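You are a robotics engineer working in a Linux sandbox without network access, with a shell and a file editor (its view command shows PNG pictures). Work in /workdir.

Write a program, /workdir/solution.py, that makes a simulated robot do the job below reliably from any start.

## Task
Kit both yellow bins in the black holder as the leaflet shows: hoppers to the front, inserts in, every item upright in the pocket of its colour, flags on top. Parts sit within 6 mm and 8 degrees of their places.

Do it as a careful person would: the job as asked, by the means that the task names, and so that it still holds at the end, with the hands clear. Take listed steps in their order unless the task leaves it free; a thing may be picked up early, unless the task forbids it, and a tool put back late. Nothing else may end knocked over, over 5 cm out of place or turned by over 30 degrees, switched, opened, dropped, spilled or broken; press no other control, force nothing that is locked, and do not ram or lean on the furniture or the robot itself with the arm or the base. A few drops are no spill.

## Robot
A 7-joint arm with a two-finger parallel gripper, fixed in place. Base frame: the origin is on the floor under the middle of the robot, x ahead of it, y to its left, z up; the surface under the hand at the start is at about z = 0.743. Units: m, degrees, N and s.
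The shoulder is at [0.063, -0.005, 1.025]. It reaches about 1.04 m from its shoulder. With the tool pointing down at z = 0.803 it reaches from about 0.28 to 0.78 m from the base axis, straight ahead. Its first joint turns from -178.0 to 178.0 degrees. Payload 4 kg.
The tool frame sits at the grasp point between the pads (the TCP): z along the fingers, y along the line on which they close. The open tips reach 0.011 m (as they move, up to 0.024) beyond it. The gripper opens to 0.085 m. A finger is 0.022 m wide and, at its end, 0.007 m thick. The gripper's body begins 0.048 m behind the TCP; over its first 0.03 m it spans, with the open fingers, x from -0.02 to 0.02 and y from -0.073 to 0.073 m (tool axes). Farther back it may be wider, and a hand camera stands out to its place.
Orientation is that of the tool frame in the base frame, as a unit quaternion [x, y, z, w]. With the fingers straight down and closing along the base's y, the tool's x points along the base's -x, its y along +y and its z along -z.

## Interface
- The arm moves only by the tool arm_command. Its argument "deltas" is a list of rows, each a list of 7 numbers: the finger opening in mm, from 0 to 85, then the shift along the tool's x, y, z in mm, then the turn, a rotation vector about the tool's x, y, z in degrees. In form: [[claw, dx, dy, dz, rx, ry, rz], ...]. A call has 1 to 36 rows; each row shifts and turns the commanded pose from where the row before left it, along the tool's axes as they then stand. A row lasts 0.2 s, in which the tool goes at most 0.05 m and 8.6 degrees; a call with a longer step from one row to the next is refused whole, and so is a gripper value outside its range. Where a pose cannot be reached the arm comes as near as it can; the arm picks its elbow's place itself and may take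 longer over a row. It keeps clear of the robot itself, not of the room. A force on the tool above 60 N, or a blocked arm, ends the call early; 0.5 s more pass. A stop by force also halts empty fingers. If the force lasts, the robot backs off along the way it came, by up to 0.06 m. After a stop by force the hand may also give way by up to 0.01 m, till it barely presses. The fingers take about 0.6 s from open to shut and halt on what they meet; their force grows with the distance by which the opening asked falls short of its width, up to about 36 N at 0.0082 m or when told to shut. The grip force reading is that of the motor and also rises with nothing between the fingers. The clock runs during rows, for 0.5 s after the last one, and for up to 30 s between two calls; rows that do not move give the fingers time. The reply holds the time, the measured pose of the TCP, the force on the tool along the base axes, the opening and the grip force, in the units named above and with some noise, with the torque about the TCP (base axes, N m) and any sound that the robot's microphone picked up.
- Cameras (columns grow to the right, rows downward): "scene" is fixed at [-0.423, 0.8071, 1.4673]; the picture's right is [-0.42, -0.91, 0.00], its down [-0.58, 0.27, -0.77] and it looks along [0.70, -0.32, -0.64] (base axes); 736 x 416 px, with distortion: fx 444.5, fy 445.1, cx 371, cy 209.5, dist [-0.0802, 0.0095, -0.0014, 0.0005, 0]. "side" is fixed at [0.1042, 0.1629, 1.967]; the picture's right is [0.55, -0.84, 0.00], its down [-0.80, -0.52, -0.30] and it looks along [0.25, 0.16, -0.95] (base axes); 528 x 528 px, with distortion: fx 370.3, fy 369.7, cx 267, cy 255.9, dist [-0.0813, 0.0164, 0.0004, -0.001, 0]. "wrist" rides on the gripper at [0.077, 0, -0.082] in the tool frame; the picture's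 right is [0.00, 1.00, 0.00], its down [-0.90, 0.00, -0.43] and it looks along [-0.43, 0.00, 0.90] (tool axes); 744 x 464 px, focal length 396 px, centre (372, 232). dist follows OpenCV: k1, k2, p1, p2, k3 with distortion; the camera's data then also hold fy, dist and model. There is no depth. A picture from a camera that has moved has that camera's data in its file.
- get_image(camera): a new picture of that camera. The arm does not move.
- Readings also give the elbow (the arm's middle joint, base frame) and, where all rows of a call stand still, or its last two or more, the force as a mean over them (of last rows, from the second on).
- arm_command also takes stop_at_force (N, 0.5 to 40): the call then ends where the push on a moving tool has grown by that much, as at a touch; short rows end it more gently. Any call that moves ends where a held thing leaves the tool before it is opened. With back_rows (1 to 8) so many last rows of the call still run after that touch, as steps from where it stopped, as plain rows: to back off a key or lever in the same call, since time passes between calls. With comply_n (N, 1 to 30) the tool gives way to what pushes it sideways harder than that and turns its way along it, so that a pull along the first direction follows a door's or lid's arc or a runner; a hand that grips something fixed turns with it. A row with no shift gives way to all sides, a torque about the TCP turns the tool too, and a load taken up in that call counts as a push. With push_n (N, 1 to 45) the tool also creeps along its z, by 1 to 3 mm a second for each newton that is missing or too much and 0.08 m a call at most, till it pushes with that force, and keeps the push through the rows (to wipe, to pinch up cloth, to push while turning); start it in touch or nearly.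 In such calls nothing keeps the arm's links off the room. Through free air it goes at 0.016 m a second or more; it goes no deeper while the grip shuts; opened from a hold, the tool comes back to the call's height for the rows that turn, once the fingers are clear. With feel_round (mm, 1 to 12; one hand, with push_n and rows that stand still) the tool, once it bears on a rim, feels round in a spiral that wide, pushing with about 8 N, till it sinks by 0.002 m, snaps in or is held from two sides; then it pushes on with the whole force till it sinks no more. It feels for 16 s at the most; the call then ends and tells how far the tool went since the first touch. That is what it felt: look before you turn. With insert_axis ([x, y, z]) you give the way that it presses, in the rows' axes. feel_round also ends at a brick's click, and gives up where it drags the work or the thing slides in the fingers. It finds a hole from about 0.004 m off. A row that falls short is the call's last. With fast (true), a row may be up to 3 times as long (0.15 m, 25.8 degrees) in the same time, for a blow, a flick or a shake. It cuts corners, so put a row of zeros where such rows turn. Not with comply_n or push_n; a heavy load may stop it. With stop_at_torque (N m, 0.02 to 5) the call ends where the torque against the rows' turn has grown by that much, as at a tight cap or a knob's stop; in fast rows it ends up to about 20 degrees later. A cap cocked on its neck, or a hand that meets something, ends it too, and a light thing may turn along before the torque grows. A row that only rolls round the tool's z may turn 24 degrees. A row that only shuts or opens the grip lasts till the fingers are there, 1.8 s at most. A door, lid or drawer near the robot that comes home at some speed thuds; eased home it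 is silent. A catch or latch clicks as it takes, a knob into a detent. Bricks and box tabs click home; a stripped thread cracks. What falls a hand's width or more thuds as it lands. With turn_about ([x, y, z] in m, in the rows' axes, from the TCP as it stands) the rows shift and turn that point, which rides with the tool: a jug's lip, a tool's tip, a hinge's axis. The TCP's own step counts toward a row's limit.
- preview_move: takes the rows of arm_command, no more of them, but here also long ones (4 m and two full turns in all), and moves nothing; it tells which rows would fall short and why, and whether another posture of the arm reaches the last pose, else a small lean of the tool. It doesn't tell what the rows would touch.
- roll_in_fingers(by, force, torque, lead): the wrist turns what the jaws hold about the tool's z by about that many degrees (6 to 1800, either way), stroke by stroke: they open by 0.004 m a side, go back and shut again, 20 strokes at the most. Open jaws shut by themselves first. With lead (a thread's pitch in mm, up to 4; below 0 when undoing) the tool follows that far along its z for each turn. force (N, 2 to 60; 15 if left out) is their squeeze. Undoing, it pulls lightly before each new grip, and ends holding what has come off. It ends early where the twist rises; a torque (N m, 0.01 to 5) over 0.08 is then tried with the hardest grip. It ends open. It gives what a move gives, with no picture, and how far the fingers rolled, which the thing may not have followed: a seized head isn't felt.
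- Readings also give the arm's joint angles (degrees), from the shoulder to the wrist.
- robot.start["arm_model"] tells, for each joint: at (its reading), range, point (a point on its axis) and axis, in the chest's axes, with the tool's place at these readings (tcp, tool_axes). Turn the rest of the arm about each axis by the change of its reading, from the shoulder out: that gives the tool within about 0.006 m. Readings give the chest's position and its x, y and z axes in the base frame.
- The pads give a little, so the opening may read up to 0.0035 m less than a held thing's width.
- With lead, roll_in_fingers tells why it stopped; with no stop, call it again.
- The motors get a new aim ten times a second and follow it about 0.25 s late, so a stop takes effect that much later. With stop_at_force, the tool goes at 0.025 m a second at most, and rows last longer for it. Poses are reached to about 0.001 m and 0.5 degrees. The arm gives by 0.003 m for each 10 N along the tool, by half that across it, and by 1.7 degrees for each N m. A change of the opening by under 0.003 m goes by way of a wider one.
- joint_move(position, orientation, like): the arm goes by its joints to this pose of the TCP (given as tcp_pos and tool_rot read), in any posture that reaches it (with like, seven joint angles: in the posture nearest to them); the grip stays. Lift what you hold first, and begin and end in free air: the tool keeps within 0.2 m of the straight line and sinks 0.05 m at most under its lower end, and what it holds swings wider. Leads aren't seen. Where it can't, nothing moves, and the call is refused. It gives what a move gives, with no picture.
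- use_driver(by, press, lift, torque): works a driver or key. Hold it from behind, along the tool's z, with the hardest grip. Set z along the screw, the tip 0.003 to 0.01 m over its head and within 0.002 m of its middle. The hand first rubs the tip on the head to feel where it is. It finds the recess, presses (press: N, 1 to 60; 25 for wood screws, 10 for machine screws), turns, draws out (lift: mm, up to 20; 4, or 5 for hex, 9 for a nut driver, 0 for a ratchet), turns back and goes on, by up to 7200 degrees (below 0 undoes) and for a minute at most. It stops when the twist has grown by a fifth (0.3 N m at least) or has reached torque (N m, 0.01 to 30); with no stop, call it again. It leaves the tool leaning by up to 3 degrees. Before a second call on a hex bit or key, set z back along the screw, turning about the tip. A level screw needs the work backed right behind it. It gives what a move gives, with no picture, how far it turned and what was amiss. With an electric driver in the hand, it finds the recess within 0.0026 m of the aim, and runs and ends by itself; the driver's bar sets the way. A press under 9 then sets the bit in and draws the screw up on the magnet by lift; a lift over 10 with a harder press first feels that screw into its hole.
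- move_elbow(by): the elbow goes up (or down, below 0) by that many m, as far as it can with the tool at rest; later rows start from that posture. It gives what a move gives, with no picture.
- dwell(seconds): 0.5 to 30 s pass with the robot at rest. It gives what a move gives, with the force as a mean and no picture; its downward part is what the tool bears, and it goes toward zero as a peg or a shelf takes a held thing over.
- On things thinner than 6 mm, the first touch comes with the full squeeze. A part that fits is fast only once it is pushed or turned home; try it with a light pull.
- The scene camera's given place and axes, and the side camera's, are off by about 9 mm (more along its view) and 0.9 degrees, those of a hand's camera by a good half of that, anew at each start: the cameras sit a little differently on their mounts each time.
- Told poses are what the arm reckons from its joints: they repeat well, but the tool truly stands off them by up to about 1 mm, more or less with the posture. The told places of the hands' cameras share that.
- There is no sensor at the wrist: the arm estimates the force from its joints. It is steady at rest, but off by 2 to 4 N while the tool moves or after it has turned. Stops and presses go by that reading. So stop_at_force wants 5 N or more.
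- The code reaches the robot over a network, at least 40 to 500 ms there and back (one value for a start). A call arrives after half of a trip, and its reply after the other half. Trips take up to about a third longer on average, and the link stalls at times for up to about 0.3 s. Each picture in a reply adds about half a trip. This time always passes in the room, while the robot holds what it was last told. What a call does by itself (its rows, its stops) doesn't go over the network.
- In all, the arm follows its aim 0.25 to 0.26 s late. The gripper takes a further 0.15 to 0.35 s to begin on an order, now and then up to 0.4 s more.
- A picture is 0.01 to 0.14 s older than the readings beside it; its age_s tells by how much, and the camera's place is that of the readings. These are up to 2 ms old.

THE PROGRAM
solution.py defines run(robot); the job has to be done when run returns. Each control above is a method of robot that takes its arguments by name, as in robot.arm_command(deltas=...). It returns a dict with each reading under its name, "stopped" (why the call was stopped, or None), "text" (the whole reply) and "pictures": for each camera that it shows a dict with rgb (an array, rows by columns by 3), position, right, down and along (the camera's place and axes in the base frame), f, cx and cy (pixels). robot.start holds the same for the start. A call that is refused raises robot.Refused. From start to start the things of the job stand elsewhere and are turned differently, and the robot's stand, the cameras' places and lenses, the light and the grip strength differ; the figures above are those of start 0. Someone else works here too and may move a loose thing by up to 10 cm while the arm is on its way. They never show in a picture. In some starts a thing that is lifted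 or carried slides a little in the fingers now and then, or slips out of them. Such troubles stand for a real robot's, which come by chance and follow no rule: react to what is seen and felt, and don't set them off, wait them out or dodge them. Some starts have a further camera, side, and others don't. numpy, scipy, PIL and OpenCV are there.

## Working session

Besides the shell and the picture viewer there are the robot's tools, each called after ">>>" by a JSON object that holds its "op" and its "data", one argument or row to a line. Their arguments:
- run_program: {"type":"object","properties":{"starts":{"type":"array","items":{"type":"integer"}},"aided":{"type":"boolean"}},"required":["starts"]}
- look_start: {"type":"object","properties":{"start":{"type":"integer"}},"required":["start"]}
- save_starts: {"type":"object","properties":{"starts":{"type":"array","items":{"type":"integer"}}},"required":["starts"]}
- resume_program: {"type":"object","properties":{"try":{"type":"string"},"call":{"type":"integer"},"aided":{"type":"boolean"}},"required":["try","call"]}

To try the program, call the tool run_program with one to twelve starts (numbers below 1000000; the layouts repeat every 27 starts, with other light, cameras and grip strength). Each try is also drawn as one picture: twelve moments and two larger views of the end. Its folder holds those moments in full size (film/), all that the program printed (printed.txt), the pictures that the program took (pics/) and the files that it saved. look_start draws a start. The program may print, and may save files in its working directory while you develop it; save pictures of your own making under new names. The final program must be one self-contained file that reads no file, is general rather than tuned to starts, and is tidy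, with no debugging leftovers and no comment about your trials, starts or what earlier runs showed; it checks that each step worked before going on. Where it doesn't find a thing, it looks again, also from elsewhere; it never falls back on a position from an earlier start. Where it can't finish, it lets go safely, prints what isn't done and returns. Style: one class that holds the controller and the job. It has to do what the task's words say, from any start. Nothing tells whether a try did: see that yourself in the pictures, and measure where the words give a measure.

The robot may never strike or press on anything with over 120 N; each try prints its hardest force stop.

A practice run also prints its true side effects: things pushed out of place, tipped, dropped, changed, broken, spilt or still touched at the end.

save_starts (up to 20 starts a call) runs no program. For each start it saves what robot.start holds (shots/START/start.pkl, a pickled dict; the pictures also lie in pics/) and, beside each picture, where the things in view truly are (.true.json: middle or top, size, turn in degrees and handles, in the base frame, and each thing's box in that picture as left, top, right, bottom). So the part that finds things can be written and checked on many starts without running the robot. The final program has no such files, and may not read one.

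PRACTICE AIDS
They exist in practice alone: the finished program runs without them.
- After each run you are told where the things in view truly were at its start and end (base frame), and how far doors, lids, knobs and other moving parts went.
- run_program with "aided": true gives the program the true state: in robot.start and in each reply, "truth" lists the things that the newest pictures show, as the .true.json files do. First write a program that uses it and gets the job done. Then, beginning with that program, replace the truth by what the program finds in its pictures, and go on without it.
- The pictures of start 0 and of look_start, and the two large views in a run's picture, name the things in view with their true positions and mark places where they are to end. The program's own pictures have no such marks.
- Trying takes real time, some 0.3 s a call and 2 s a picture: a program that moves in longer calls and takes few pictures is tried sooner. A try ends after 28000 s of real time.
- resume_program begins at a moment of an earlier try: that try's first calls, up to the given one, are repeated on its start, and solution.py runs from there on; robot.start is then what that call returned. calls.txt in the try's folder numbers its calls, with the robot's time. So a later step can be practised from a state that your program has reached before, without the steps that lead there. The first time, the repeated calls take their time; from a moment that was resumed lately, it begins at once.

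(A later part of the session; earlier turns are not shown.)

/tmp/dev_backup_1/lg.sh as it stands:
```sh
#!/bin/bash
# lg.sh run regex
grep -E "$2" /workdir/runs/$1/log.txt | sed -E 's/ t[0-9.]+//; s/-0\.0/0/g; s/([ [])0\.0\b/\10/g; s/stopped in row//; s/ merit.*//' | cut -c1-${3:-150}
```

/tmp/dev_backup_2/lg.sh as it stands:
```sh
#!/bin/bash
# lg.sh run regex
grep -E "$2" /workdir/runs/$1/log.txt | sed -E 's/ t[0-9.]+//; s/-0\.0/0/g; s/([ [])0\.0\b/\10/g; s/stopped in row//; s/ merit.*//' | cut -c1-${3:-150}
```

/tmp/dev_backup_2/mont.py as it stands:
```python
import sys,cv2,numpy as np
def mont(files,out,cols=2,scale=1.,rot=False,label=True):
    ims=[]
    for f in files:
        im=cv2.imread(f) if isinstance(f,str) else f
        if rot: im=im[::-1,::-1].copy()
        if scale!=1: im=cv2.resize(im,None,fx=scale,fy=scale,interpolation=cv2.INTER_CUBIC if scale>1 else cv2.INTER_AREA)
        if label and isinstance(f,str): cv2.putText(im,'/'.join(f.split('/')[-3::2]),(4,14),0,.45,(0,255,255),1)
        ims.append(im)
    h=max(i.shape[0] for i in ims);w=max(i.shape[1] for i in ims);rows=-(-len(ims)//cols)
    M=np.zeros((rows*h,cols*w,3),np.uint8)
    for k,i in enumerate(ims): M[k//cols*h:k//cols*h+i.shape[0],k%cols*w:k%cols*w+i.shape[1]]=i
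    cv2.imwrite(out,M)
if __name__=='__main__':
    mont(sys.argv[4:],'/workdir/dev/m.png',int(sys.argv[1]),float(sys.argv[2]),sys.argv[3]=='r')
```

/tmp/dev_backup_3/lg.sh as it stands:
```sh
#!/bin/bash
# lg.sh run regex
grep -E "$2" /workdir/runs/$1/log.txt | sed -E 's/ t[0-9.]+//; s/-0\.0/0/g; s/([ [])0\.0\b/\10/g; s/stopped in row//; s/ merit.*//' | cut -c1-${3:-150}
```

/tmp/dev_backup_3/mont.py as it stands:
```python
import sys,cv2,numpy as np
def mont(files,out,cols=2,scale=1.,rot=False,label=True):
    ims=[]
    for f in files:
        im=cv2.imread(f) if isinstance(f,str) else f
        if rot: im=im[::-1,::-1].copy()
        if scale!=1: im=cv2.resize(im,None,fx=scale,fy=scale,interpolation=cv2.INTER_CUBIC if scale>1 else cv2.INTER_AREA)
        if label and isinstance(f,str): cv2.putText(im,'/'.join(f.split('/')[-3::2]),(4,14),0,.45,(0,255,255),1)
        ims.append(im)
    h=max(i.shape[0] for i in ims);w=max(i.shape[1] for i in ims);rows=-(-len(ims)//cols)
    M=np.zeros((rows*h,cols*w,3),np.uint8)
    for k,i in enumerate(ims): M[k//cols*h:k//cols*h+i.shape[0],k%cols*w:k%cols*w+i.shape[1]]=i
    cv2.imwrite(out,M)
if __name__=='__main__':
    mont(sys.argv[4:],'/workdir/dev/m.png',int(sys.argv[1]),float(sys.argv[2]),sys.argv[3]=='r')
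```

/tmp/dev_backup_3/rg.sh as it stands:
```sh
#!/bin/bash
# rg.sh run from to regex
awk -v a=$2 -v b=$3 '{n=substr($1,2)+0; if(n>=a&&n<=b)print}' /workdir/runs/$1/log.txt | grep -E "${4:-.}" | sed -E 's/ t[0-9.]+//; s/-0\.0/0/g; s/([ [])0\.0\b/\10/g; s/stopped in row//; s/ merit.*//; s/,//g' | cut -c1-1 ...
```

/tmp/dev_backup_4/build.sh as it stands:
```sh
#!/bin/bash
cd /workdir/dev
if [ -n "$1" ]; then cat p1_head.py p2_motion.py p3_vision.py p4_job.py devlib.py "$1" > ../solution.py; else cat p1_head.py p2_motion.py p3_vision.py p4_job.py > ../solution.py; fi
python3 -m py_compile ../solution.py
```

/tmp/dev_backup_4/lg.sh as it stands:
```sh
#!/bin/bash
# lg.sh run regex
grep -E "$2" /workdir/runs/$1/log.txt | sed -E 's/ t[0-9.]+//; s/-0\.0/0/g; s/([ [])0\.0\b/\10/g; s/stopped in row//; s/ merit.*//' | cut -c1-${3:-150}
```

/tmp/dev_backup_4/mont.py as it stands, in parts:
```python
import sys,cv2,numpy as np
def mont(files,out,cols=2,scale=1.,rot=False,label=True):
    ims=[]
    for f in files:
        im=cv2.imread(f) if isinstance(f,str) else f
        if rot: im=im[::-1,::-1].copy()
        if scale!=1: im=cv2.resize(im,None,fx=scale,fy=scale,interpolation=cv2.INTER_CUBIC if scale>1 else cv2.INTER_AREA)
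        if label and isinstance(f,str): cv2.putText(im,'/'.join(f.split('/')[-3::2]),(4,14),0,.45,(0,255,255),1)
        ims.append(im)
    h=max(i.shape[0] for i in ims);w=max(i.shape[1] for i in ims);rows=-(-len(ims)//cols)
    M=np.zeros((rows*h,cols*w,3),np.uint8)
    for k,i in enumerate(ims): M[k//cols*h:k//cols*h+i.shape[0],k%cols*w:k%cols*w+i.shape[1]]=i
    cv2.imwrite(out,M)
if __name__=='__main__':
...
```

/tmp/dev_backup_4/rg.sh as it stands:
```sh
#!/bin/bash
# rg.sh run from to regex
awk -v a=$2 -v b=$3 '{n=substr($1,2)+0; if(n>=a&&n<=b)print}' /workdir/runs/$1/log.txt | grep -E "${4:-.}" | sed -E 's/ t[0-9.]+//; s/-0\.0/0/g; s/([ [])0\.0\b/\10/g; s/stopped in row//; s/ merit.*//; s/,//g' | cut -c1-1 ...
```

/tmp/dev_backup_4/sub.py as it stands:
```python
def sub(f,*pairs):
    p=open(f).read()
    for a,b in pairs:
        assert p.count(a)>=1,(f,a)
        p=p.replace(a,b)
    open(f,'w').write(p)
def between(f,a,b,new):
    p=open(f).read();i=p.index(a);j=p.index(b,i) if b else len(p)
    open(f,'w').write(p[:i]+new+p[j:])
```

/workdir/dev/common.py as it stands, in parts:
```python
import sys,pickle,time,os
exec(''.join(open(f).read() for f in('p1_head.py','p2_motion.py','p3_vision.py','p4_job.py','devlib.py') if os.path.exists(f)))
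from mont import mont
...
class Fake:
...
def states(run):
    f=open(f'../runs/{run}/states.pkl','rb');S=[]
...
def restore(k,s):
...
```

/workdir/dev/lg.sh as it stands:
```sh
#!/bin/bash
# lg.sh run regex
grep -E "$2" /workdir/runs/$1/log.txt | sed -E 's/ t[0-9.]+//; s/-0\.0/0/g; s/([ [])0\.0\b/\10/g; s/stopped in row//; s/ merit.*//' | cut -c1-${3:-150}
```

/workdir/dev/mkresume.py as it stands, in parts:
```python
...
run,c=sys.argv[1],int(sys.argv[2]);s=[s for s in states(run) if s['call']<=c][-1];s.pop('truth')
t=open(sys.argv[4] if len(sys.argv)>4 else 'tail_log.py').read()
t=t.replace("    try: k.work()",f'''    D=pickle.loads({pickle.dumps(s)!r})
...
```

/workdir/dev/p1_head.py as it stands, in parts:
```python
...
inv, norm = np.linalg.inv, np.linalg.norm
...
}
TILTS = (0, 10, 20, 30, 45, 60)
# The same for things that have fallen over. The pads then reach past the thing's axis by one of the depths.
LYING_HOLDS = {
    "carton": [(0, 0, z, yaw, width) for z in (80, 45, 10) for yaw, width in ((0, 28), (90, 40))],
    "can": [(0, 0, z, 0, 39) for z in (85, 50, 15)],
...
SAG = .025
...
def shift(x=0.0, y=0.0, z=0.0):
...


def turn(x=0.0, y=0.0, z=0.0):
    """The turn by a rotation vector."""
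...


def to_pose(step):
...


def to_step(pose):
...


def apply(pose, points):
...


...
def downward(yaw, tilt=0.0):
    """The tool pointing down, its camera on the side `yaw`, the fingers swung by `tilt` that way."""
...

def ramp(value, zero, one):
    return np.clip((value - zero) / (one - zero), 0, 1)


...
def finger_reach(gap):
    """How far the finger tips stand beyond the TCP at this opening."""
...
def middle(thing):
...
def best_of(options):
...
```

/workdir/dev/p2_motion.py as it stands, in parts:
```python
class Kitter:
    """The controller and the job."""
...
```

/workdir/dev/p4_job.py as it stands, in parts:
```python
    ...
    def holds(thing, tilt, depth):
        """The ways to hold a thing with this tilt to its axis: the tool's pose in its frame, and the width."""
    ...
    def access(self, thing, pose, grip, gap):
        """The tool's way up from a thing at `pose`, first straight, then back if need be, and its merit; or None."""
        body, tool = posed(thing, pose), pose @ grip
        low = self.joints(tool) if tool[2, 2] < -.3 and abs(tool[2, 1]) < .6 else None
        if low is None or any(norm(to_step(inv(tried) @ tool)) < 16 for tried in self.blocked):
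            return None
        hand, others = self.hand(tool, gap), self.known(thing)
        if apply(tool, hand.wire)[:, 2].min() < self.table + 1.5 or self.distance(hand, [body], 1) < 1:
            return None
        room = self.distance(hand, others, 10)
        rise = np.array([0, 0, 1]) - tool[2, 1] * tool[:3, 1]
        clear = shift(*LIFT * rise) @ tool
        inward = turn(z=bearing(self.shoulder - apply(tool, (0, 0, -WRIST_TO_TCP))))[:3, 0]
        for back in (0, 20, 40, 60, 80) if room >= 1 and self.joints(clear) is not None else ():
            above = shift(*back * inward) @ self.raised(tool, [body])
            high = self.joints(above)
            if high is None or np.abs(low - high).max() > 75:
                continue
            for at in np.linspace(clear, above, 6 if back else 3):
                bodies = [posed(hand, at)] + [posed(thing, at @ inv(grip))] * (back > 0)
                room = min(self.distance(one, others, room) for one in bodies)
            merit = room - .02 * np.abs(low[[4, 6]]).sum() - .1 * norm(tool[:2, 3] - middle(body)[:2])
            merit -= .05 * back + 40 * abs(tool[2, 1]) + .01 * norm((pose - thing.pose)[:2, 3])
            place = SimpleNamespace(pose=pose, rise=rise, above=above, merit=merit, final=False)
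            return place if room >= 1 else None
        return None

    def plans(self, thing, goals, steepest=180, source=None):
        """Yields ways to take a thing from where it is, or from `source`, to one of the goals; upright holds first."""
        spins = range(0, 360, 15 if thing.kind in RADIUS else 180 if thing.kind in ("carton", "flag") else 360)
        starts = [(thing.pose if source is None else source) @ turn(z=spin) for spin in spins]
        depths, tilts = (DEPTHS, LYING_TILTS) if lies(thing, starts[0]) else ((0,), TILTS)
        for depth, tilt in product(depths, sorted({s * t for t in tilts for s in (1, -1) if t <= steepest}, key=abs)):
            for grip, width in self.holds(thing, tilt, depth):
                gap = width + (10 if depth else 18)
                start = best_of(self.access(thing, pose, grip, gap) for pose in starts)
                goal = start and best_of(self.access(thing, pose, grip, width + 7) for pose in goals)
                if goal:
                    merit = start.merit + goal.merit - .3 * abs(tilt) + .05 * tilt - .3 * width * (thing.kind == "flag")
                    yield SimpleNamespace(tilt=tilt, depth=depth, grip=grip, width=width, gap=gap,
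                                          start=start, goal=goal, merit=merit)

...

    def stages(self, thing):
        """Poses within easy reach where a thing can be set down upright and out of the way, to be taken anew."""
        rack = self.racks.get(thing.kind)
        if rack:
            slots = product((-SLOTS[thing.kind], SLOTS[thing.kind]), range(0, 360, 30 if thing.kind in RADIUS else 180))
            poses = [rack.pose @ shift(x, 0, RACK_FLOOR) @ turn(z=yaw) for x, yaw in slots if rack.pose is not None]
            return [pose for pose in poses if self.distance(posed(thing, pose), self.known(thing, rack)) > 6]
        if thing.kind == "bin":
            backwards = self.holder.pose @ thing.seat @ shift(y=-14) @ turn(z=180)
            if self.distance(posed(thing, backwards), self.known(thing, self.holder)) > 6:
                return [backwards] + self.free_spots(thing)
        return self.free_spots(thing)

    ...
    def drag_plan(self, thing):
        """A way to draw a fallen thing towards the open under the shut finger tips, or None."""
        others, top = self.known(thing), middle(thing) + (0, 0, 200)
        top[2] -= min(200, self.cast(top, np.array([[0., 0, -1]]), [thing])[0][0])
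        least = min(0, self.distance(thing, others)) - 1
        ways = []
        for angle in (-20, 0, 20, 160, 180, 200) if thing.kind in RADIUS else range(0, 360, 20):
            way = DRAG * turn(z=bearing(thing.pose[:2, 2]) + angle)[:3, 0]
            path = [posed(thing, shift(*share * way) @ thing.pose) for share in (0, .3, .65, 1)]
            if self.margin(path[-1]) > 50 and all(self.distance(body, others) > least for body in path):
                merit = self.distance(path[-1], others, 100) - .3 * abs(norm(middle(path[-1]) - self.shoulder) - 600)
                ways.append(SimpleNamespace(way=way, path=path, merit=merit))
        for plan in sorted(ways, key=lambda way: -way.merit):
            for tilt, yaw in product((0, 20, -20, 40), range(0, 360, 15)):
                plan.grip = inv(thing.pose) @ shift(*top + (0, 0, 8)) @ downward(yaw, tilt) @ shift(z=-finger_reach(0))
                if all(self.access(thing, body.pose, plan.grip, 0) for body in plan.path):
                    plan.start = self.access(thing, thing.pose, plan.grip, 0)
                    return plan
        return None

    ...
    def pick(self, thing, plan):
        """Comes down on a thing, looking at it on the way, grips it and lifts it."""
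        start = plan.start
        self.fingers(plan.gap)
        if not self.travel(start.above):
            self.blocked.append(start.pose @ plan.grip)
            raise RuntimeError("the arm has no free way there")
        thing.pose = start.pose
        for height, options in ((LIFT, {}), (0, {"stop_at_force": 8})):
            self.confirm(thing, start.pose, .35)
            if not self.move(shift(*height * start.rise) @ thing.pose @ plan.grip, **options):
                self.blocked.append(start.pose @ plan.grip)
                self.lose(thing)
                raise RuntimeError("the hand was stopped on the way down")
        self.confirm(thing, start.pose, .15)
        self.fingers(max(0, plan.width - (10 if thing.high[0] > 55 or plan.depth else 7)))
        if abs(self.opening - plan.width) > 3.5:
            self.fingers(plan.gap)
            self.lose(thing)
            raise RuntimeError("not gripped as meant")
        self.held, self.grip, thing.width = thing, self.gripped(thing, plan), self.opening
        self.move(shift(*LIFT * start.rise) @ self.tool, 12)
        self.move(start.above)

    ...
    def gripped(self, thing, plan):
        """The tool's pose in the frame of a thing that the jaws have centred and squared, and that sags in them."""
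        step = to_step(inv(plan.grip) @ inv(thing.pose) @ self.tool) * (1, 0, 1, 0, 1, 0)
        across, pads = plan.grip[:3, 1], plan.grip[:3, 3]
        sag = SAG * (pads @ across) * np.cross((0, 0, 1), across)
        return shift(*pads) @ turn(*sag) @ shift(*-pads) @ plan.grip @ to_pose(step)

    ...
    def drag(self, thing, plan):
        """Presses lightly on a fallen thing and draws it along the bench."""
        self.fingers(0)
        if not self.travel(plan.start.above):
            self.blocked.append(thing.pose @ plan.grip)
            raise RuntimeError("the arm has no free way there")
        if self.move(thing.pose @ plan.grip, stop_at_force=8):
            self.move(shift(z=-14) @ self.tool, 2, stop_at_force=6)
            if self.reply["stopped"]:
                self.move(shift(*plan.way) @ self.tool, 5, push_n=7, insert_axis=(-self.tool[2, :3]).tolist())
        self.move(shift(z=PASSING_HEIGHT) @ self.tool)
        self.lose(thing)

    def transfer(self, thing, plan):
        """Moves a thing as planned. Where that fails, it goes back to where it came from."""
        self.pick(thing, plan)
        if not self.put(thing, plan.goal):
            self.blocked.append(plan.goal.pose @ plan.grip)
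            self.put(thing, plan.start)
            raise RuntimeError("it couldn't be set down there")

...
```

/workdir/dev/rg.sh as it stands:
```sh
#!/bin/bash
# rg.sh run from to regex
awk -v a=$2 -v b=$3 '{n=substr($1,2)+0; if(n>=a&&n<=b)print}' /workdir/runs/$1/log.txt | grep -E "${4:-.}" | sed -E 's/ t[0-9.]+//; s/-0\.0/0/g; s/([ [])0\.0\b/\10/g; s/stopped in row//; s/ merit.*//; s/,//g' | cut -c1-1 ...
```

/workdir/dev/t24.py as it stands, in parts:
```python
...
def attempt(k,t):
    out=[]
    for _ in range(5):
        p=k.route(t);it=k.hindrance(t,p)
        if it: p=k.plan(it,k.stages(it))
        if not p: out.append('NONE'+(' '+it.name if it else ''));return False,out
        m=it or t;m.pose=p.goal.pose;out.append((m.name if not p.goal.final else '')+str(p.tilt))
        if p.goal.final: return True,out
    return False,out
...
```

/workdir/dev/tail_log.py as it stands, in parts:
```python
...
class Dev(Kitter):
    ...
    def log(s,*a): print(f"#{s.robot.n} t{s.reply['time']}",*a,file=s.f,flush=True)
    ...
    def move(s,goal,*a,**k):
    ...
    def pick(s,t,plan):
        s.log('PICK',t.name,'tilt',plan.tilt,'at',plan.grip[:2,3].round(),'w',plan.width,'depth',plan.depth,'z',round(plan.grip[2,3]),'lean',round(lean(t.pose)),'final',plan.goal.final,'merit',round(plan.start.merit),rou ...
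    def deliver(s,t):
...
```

```bash
cd /workdir/dev && python3 - <<'E'
from sub import *
sub('p1_head.py',('''TILTS = (0, 10, 20, 30, 45, 60)
''','''TILTS = (0, 10, 20, 30, 45, 60)
# A bin that is out of reach otherwise is taken with the fingers leaning across its wall; it tips as they shut.
CANTS = (0, 10, 20)
'''),
('''def ramp(''','''def canted(grip, angle):
    """A hold on a wall with the fingers swung across the wall, towards the thing's middle."""
    across, pads = grip[:3, 1], apply(grip, (0, 0, 10))
    axis = np.sign(pads @ across) * np.cross((0, 0, 1), across)
    return shift(*pads) @ turn(*angle * axis) @ shift(*-pads) @ grip


def ramp('''))
between('p4_job.py','        for depth, tilt in product(depths','    def stages','''        tilts = sorted({sign * tilt for tilt in tilts for sign in (1, -1) if tilt <= steepest}, key=abs)
        for cant, depth, tilt in product(CANTS if thing.kind == "bin" else (0,), depths, tilts):
            for grip, width in self.holds(thing, tilt, depth):
                gap = width + (10 if depth else 18) + cant / 3
                start = best_of(self.access(thing, pose, canted(grip, cant), gap) for pose in starts)
                goal = start and best_of(self.access(thing, pose, grip, width + 7) for pose in goals)
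                if goal:
                    merit = start.merit + goal.merit - .3 * abs(tilt) + .05 * tilt - .3 * width * (thing.kind == "flag")
                    yield SimpleNamespace(tilt=tilt, depth=depth, cant=cant, width=width, gap=gap,
                                          start=start, goal=goal, merit=merit)

    def plan(self, thing, goals, steepest=180):
        """The best of the first ways to take a thing to one of the goals, or None."""
        def early(way):
            return (way.depth, way.cant) == (first.depth, first.cant) and abs(way.tilt) <= abs(first.tilt) + 20

        ways = self.plans(thing, goals, steepest)
        first = next(ways, None)
        return best_of([first, *takewhile(early, ways)])

''')
between('p4_job.py','        step = to_step(inv(plan.grip) @ inv(thing.pose)','    def aim','''        step = to_step(inv(thing.pose @ plan.start.grip) @ self.tool) * (1, 0, 1, 0, 1, 0)
        grip = plan.goal.grip
        return canted(grip, SAG * abs(grip[:3, 3] @ grip[:3, 1])) @ to_pose(step)

''')
sub('p4_job.py',('SimpleNamespace(pose=pose, rise=rise,','SimpleNamespace(pose=pose, grip=grip, rise=rise,'),
('self.blocked.append(start.pose @ plan.grip)','self.blocked.append(start)'),
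('self.blocked.append(thing.pose @ plan.grip)','self.blocked.append(plan.start)'),
('self.blocked.append(plan.goal.pose @ plan.grip)','self.blocked.append(plan.goal)'),
('any(norm(to_step(inv(tried) @ tool)) < 16 for tried in self.blocked)','any(norm(to_step(inv(place.pose @ place.grip) @ tool)) < 16 for place in self.blocked)'),
('@ thing.pose @ plan.grip, **options)','@ thing.pose @ start.grip, **options)'),
('self.move(thing.pose @ plan.grip, stop_at_force=8)','self.move(thing.pose @ plan.start.grip, stop_at_force=8)'),
('''                plan.grip = inv(thing.pose) @ shift(*top + (0, 0, 8)) @ downward(yaw, tilt) @ shift(z=-finger_reach(0))
                if all(self.access(thing, body.pose, plan.grip, 0) for body in plan.path):
                    plan.start = self.access(thing, thing.pose, plan.grip, 0)
''','''                grip = inv(thing.pose) @ shift(*top + (0, 0, 8)) @ downward(yaw, tilt) @ shift(z=-finger_reach(0))
                if all(self.access(thing, body.pose, grip, 0) for body in plan.path):
                    plan.start = self.access(thing, thing.pose, grip, 0)
'''))
sub('tail_log.py',("plan.grip[","plan.goal.grip["),("'depth',plan.depth,","'depth',plan.depth,'cant',plan.cant,"))
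sub('t10.py',("p.grip[","p.goal.grip["),("+str(p.tilt)","+str(p.tilt)+(f'c{p.cant}' if p.cant else '')"));sub('t11.py',("p.grip[","p.goal.grip["))
sub('t24.py',("+str(p.tilt)","+str(p.tilt)+(f'c{p.cant}' if p.cant else '')"))
E
grep -n "plan.grip" p4_job.py; cat > t25.py <<'E'
from t24 import *
k=Kitter(Fake(0));restore(k,[s for s in states('020_start29') if s['call']>77][0]);print(attempt(k,k.bins[1]))
E
python3 t25.py;  timeout 500 python3 t24.py "(0,1)" 4 2 6 > /tmp/a.txt & timeout 500 python3 t24.py "(0,1)" 4 7 19 > /tmp/b.txt; wait; cat /tmp/a.txt /tmp/b.txt; cat mkresume.py
```

```text
(True, ['10c20'])
bad 0 of 16
bad 0 of 16
# mkresume.py RUN CALL idx,idx -> tail_res.py : restores the state at the last picture <= CALL and delivers these parts
import sys,pickle
from common import states
run,c=sys.argv[1],int(sys.argv[2]);s=[s for s in states(run) if s['call']<=c][-1];s.pop('truth')
t=open(sys.argv[4] if len(sys.argv)>4 else 'tail_log.py').read()
t=t.replace("    try: k.work()",f'''    D=pickle.loads({pickle.dumps(s)!r})
    for t,p,d,l in zip(k.things,D['poses'],D['done'],D['lasts']): t.pose=p;t.done=d;t.last=l
    k.correction=D['correction'];k.table=D['table'];k.grey=D['grey'];k.gap=k.opening
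    try: [k.deliver(k.parts[i]) for i in [{sys.argv[3]}]]''')
open('tail_res.py','w').write(t)
```

```bash
cd /workdir/dev; sed -n 74,80p ../runs/020_start29/calls.txt | cut -c1-100; python3 mkresume.py 020_start29 77 1 && ./build.sh tail_res.py; (nohup python3 t24.py "(2,3)" 4 $(seq 0 26) > /tmp/a.txt 2>&1 &)
```

```text
74 208.3 s joint_move
75 208.7 s get_image
76 214.7 s joint_move
77 215.1 s get_image
78 256.5 s joint_move
79 256.9 s get_image
80 264.2 s joint_move
```

>>> {"op": "resume_program", "data": {
  "try": "020_start29",
  "call": 77,
  "aided": true
}}

```text
start 29: the program ran to its end; ended at 338 s after 36 calls; force stops 0; side effects: none; picture: runs/021_start29/film.png
truly, at the start (base frame, m): pocket insert middle [0.309, 0.467, 0.802], turned 45.0 degrees; kit bin middle [0.097, 0.611, 0.803], turned 122.0 degrees; chain spray can middle [0.64, 0.385, 0.804], turned -109.0 degrees; grease cartridge middle [0.577, 0.314, 0.806], turned 100.0 degrees; threadlocker bottle middle [0.663, -0.143, 0.801], turned -60.0 degrees; oil bottle middle [0.197, 0.331, 0.801], turned -44.0 degrees; sensor carton middle [0.629, -0.005, 0.799], turned -48.0 degrees; fuse carton middle [0.301, 0.31, 0.799], turned -170.0 degrees; kit flag middle [0.447, 0.56, 0.767], turned -23.0 degrees; pocket insert middle [0.736, 0.028, 0.802], turned 40.0 degrees; kit bin middle [0.878, -0.171, 0.803], turned 151.0 degrees; safety pin carton middle [0.718, -0.13, 0.799], turned -43.0 degrees; shim carton middle [0.264, 0.377, 0.799], turned 54.0 degrees; floor anchor middle [0.563, -0.038, 0.811], turned -54.0 degrees; floor anchor middle [0.599, -0.086, 0.811], turned -51.0 degrees; resin cartridge middle [0.233, 0.252, 0.806], turned 10.0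 degrees
truly, at the end (base frame, m): pocket insert middle [0.309, 0.467, 0.802], turned 45.0 degrees; kit bin middle [0.417, 0.255, 0.809], turned 135.0 degrees; chain spray can middle [0.64, 0.385, 0.804], turned -109.0 degrees; grease cartridge middle [0.622, 0.31, 0.806], turned 95.0 degrees; threadlocker bottle middle [0.663, -0.143, 0.801], turned -60.0 degrees; oil bottle middle [0.197, 0.331, 0.801], turned -44.0 degrees; sensor carton middle [0.629, -0.005, 0.799], turned -48.0 degrees; fuse carton middle [0.301, 0.31, 0.799], turned -170.0 degrees; kit flag middle [0.447, 0.56, 0.767], turned -23.0 degrees; pocket insert middle [0.736, 0.028, 0.802], turned 40.0 degrees; kit bin middle [0.533, 0.138, 0.816], turned 135.0 degrees; safety pin carton middle [0.718, -0.13, 0.799], turned -43.0 degrees; shim carton middle [0.264, 0.377, 0.799], turned 54.0 degrees; floor anchor middle [0.563, -0.038, 0.811], turned -54.0 degrees; floor anchor middle [0.599, -0.086, 0.811], turned -51.0 degrees; resin cartridge middle [0.233, 0.252, 0.806], turned 10.0 degrees
```

```bash
cd /workdir/dev && ./lg.sh 021_start29 . 170 | tail -24; head -3 ../runs/021_start29/log.txt | cut -c1-150; cat /tmp/a.txt
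```

```text
#13 move pick True  [0.3 -0.4 0.3 0 -0.2 0] F [-1.9, -2.4, 0.5] 35.2
#14 fit confirm yellow bin 0.76 moved [-0.2 0.3 0 0 0 0] err [-0.2 -0.4 0.6 0.2 0 0]
#15 move pick True  [0.2 0.1 0 0 -0.2 0.1] F [0.2, 0.2, 0.2] 35.2
#16 fit confirm yellow bin 0.74 moved [-0.3 0.1 0 0 0 0] err [-0.4 -0.2 0.6 0.3 0 0]
#17 fingers 1 12.8 31.3 
#18 move pick True  [0.9 -0.3 -1.0 0.3 -0.2 0] F [-0.2, 0.5, -1.8] 12.8
#19 move pick True  [-0.6 -0.7 0 -0.1 0.2 0.2] F [0, 1.6, -2.7] 12.8
#21 aim yellow bin 0.13 moved [0 0 0 0 0 0] err [12.7 -13.3 14.8 -0.7 1.7 17.0]
#22 move lower True  [0.6 -0.3 0.1 0 -0.2 0.2] F [-0.8, 0.2, -2.5] 12.8
#23 aim yellow bin 0.06 moved [0 0 0 0 0 0] err [11.8 -12.5 15.6 -0.2 0.3 15.0]
#24 move lower True  [-0.1 0 -0.2 -0.1 0 0.2] F [-0.5, -0.8, -2.1] 12.8
#25 move lower False  8: force [0.6 0.1 14.5 0 0.3 0.2] F [0.2, -0.5, 1.8] 12.1
#26 move put True  [0.1 -0.4 -0.1 0 -0.4 0] F [1.1, -1.3, -3.5] 12.1
#27 move put True  [-1.0 -0.3 -0.3 0 0.3 -0.3] F [0.8, -1.2, -3.5] 12.1
#28 aim yellow bin 0.38 moved [-2.9 -5.7 -21.3 -2.3 1.2 0.6] err [0.9 -4.9 -13.8 0.9 3.6 7.0]
#29 move lower True  [-0.3 0.1 0.2 -0.1 -0.4 0.1] F [0.6, 1.2, -1.6] 12.1
#30 aim yellow bin 0.41 moved [-4.9 -6.1 -21.8 -1.5 2.0 -0.6] err [-0.6 -5.3 -14.7 -0.2 0.8 4.0]
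#31 move lower True  [0.2 0.2 0 -0.2 0 0] F [-1.1, 0.6, -1.8] 12.1
#32 move lower False  12: force [1.8 0.4 14.5 0.2 0.8 0.1] F [0.3, -0.9, -2.0] 12.1
#33 fingers 19.8 20.4 0.1 
#34 move let_go True  [-0.2 -0.2 0.1 0 0 0] F [0.8, -1.9, -0.3] 20.4
#35 move put True  [-0.4 -0.7 0 -0.1 0.1 0] F [-0.1, -1.2, -0.4] 20.4
#36 fit shows yellow bin 0.41 moved [-1.4 -0.2 0 0 0 -0.4] err [3.9 -4.4 -6.4 -0.4 0 5.0]
#36 END real 97
#1 t217.0 fingers 85.0 85.2 0.0 
#9 t241.9 fit shows green can 0.85 moved [-0.3 0.1 -0.0 0.0 0.0 -0.0] err 
#9 t241.9 fit shows blue insert 0.93 moved [-0.1 0.1 -0.0 -0.0 0.0 0.0] err [-0.4 -0.7 0.9 -0.4 0.0 0.0]
2 2 at [262. 505.] r 544 axis 67 ['NONE red cartridge']
2 2 at [266. 530.] r 569 axis 66 ['NONE red cartridge']
2 2 at [269. 555.] r 593 axis 66 ['NONE red cartridge']
2 2 at [235. 532.] r 560 axis 63 ['NONE red cartridge']
2 3 at [797.  14.] r 737 axis 129 ['NONE red cartridge']
2 3 at [816. -12.] r 757 axis 131 ['NONE red cartridge']
2 3 at [819. -25.] r 759 axis 132 ['NONE red cartridge']
2 3 at [813. -25.] r 753 axis 132 ['NONE red cartridge']
```

View /workdir/runs/021_start29/film.png

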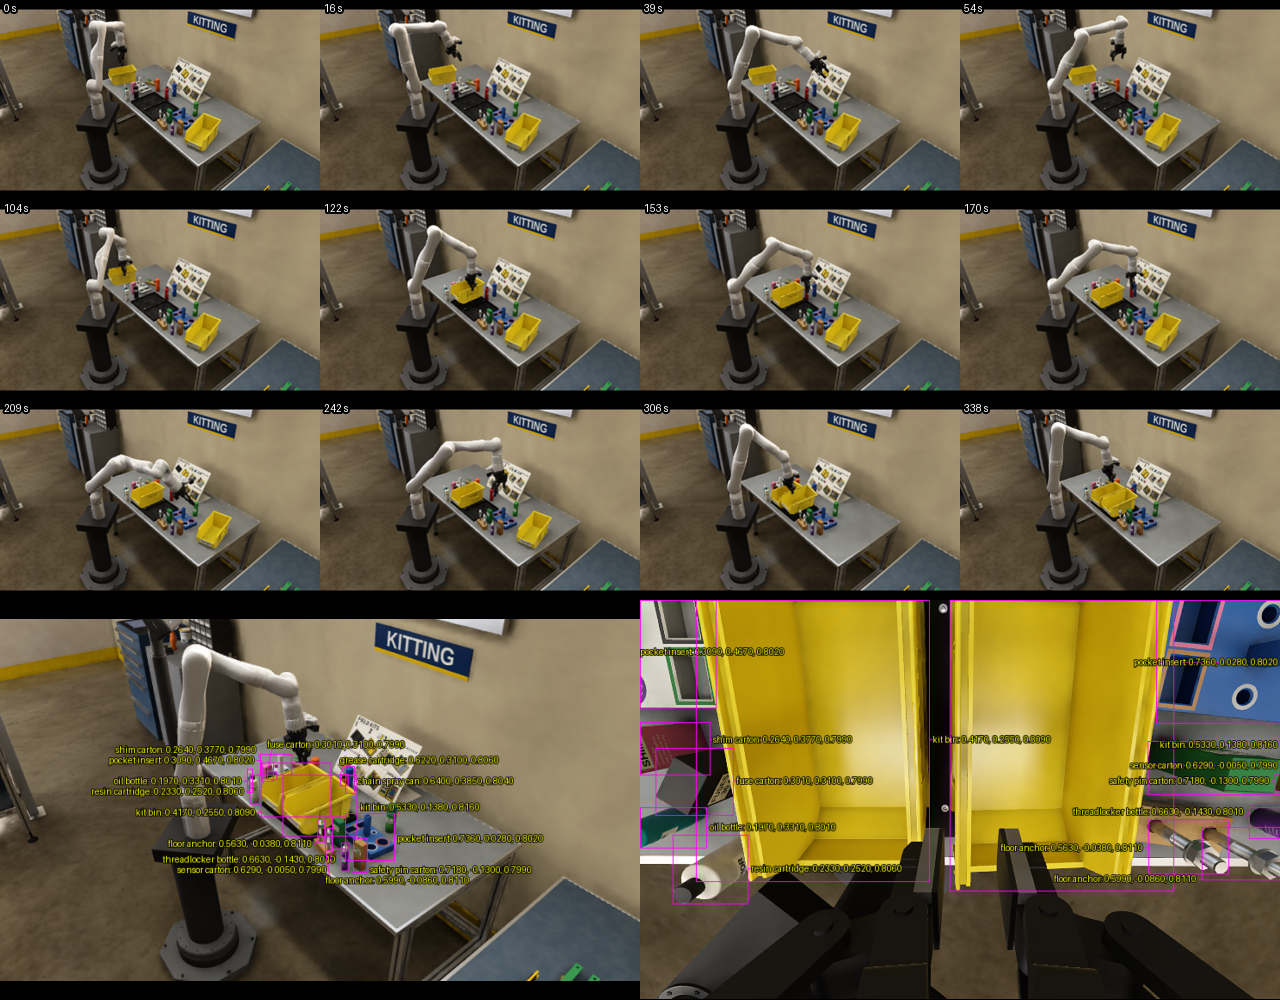

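```bash
cd /workdir/dev && python3 - <<'E'
import glob,re,collections,numpy as np
R=collections.defaultdict(list);A=collections.defaultdict(list)
for f in sorted(glob.glob('../runs/01[5-9]*/log.txt')+glob.glob('../runs/020*/log.txt')):
    if 'start19' in f: continue
    for l in open(f):
        m=re.match(r'#(\d+) \S+ fit put (\w+ \w+) ([\d.]+)',l)
        if m: R[m[2]].append((float(m[3]),f[8:-8].replace('_start','s')+'#'+m[1]))
        m=re.match(r'#(\d+) \S+ aim (\w+ \w+) ([\d.]+)',l)
        if m: A[m[2]].append((float(m[3]),f[8:-8].replace('_start','s')+'#'+m[1]))
for n,v in R.items(): v.sort();print('put',n,len(v),'med',v[len(v)//2][0],*v[:3])
for n,v in A.items(): v.sort();print('aim',n,len(v),'med',v[len(v)//2][0],*v[:3])
E
```

```text
put yellow bin 59 med 0.76 (0.35, '015s21#63') (0.5, '015s6#131') (0.57, '020s38#82')
put white insert 28 med 0.99 (0.98, '020s38#103') (0.99, '015s13#117') (0.99, '015s21#103')
put blue insert 27 med 0.95 (0.91, '017s10#141') (0.92, '015s21#123') (0.92, '015s3#136')
put purple bottle 23 med 0.54 (0.36, '015s3#156') (0.42, '015s4#140') (0.44, '020s20#158')
put teal bottle 22 med 0.53 (0.11, '020s38#163') (0.45, '017s1#141') (0.45, '020s16#161')
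put red cartridge 28 med 0.73 (0.27, '017s12#186') (0.57, '017s9#203') (0.63, '016s9#293')
put blue can 27 med 0.75 (0.07, '017s5#824') (0.27, '015s13#217') (0.27, '017s5#394')
put green carton 41 med 0.84 (0.0, '016s7#270') (0.53, '016s10#248') (0.62, '016s0#200')
put black carton 31 med 0.79 (0.37, '016s7#319') (0.42, '017s1#221') (0.49, '015s6#412')
put steel anchor 49 med 0.78 (0.04, '019s17#424') (0.05, '019s17#508') (0.06, '019s17#208')
put white cartridge 25 med 0.92 (0.0, '016s9#706') (0.9, '015s13#326') (0.91, '015s3#316')
put orange can 22 med 0.83 (0.61, '017s10#418') (0.75, '020s38#332') (0.77, '015s8#340')
put brown carton 22 med 0.89 (0.65, '017s1#321') (0.77, '015s21#365') (0.81, '016s5#360')
put pink carton 21 med 0.78 (0.61, '020s20#378') (0.65, '017s12#503') (0.66, '015s13#406')
put red flag 26 med 0.91 (0.03, '018s12#50') (0.56, '019s12#375') (0.72, '019s12#328')
put green flag 26 med 0.92 (0.0, '017s5#940') (0.66, '019s12#468') (0.68, '019s9#337')
aim yellow bin 44 med 0.7 (0.42, '019s12#55') (0.44, '019s5#62') (0.48, '019s5#57')
aim blue can 24 med 0.89 (0.41, '020s16#209') (0.46, '020s16#223') (0.5, '020s16#216')
aim white insert 22 med 0.99 (0.98, '019s17#73') (0.99, '019s10#96') (0.99, '019s10#98')
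aim blue insert 20 med 0.99 (0.99, '019s10#116') (0.99, '019s10#118') (0.99, '019s12#95')
aim green carton 16 med 0.95 (0.89, '020s20#232') (0.9, '020s38#226') (0.91, '020s29#207')
aim red flag 24 med 0.91 (0.83, '020s20#390') (0.83, '020s20#392') (0.84, '019s5#269')
aim green flag 23 med 0.88 (0.6, '019s17#805') (0.63, '019s12#484') (0.65, '019s12#460')
aim steel anchor 56 med 0.9 (0.58, '019s17#202') (0.79, '019s17#652') (0.8, '019s17#538')
aim black carton 14 med 0.9 (0.49, '020s20#252') (0.72, '020s38#246') (0.85, '020s29#227')
aim purple bottle 10 med 0.94 (0.9, '020s20#152') (0.93, '020s14#116') (0.93, '020s16#135')
aim teal bottle 10 med 0.94 (0.89, '020s38#157') (0.9, '020s29#147') (0.91, '020s16#153')
aim red cartridge 14 med 0.93 (0.86, '020s20#192') (0.89, '020s20#190') (0.91, '020s38#186')
aim white cartridge 12 med 0.95 (0.88, '020s16#33') (0.9, '020s20#312') (0.9, '020s20#34')
aim orange can 8 med 0.89 (0.81, '020s14#296') (0.84, '020s20#332') (0.85, '020s14#294')
aim brown carton 8 med 0.93 (0.89, '020s20#352') (0.89, '020s38#346') (0.91, '020s14#316')
aim pink carton 8 med 0.94 (0.92, '020s38#366') (0.93, '020s20#370') (0.94, '020s14#334')
```

```bash
cd /workdir/dev && R=../runs; python3 mont.py 3 0.7 n $R/015_start21/v063.jpg $R/015_start6/v131.jpg $R/020_start38/v082.jpg $R/020_start38/v163.jpg $R/015_start13/v217.jpg $R/020_start16/v209.jpg $R/020_start16/v223.jpg $R/020_start20/v252.jpg $R/021_start29/v036.jpg; ./rg.sh 020_start16 204 230 | cut -c1-150; ./rg.sh 020_start38 155 174 | grep -v None| cut -c1-150
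```

```text
#204 move lower False  6: force [0.3 0.4 26.1 0 -0.1 -0.1] F [-0.2 1.1 -0.8] 38.4
#205 move put True  [-0.7 0.2 0.6 -0.1 -0.1 0.1] F [-0.2 1.0 0.5] 38.4
#206 move put True  [0.4 -0.6 0.3 0 0.4 -0.1] F [0.4 0.8 0] 38.4
#207 aim blue can 0.67 moved [-8.4 -1.1 0.5 -0.5 4.1 0] err [-1.2 0.5 -3.0 0 4.2 5.0]
#208 move lower True  [0.4 -0.3 -0.7 -0.1 0.1 0] F [-0.5 -1.7 -2.5] 38.4
#209 aim blue can 0.41 moved [-0.8 -0.2 0.2 -0.1 0.3 0] err [2.1 -1.6 -2.9 0 3.7 1.0]
#210 move lower True  [-0.7 0.1 0.4 0.3 -0.2 0] F [0.4 0.3 -0.4] 38.4
#211 move lower False  7: force [1.5 -0.5 23.2 0.3 -0.3 0] F [0.7 -0.6 1.1] 38.4
#212 move put True  [-2.0 -0.4 -0.2 -0.4 0.2 0] F [0.7 0.7 -2.2] 38.4
#213 move put True  [0 0.7 0.4 0.1 0 0.1] F [0 0.2 -2.2] 38.4
#214 aim blue can 0.57 moved [-2.8 0.6 -0.2 0.3 1.3 0] err [1.9 -1.0 -3.6 0 0.8 6.0]
#215 move lower True  [-0.2 0.3 -0.7 0.1 0 0.1] F [0.2 0.3 0.7] 38.4
#216 aim blue can 0.5 moved [-4.2 0 -0.5 0 1.9 0] err [1.6 -0.5 -4.4 0 0.7 5.0]
#217 move lower True  [0.2 -0.9 -0.2 0.1 0 0.1] F [-2.0 0.5 -2.6] 38.4
#218 move lower False  8: force [1.1 -0.4 22.5 -0.3 0 0] F [-1.2 -1.3 0.5] 38.4
#219 move put True  [-0.7 0.6 -0.5 0.1 0 0] F [2.0 -1.8 -0.8] 38.4
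#220 move put True  [-0.4 0 0 0.2 0 -0.3] F [0.8 0.1 0.9] 38.4
#221 aim blue can 0.61 moved [-8.4 -0.9 0.5 -0.4 4.1 0] err [-0.5 0.2 -3.3 0 3.7 6.0]
#222 move lower True  [0.3 0.3 -0.2 -0.3 0.3 0] F [0.4 -2.3 -3.0] 38.4
#223 aim blue can 0.46 moved [-4.9 0.1 0.1 0.1 2.3 0] err [1.0 -1.3 -3.9 0 1.7 2.0]
#224 move lower True  [0.2 0 -0.1 0.2 0 0] F [0.8 0.8 0.4] 38.4
#225 move lower True  [0.1 -0.1 -0.4 -0.1 -0.4 0] F [-0.5 1.8 -1.3] 38.4
#226 fingers 45.4 45.1 0.1 
#227 move let_go True  [-0.1 -0.2 0.4 0 0 0] F [-1.1 0.2 0.7] 45.1
#228 move put True  [0.5 -0.3 -0.3 -0.1 -0.1 0.1] F [-0.2 1.1 -0.8] 45.1
#229 fit put blue can 0.74 moved [-0.1 0.5 0 0 0 0] err [0.5 -1.1 0.5 0 0 0]
#229 PICK green carton tilt 0 at [-0. -0.] w 28 depth 0 z 111 lean 0 final True
#230 fingers 46 46.1 0.1 
#155 aim teal bottle 0.95 moved [-0.7 0.6 1.1 0.3 0.1 0] err [0.9 -0.1 1.1 0 0.5 0]
#156 move lower True  [-0.4 -0.1 0.3 0 0.1 -0.1] F [2.3 -1.0 0.2] 16.1
#157 aim teal bottle 0.89 moved [-1.7 0.1 0.7 0.1 0.7 0] err [0.5 0.6 0 0 0.4 0]
#158 move lower True  [0.3 -0.1 0.1 0 0.1 -0.1] F [0 0.4 -1.3] 16.1
#159 move lower True  [0.2 0.5 2.6 0 0.1 0.4] F [-1.9 0.3 4.7] 16.1
#160 fingers 23.1 23.7 0.2 
#161 move let_go True  [-0.5 -0.5 -2.1 0 0 0] F [-1.8 1.2 -0.8] 23.7
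#162 move put True  [0.4 0.2 -1.0 -0.2 -0.2 -0.1] F [-0.8 2.2 -3.2] 23.7
#163 fit put teal bottle 0.11 moved [0 0.1 0 0 0 0] err [-0.6 -1.0 0.1 0 0 0]
#163 LOSE put teal bottle [-0.6 -1.0 0.1 0 0 0]
#164 fingers 85.0 85.1 0.1 
#172 fit locate teal bottle 0.55 moved [-0.3 1.5 0 0 0 0.6] err [0.3 0.3 0.1 0 0 0]
#172 find teal bottle 0.65 [0.3 0.3 0.1 0 0 0]
#172 find teal bottle 0.75 [0.3 0.3 0.1 0 0 0]
#172 PICK red cartridge tilt 0 at [0. 0.] w 35 depth 0 z 111 lean 0 final True
#173 fingers 53 53.1 0 
```

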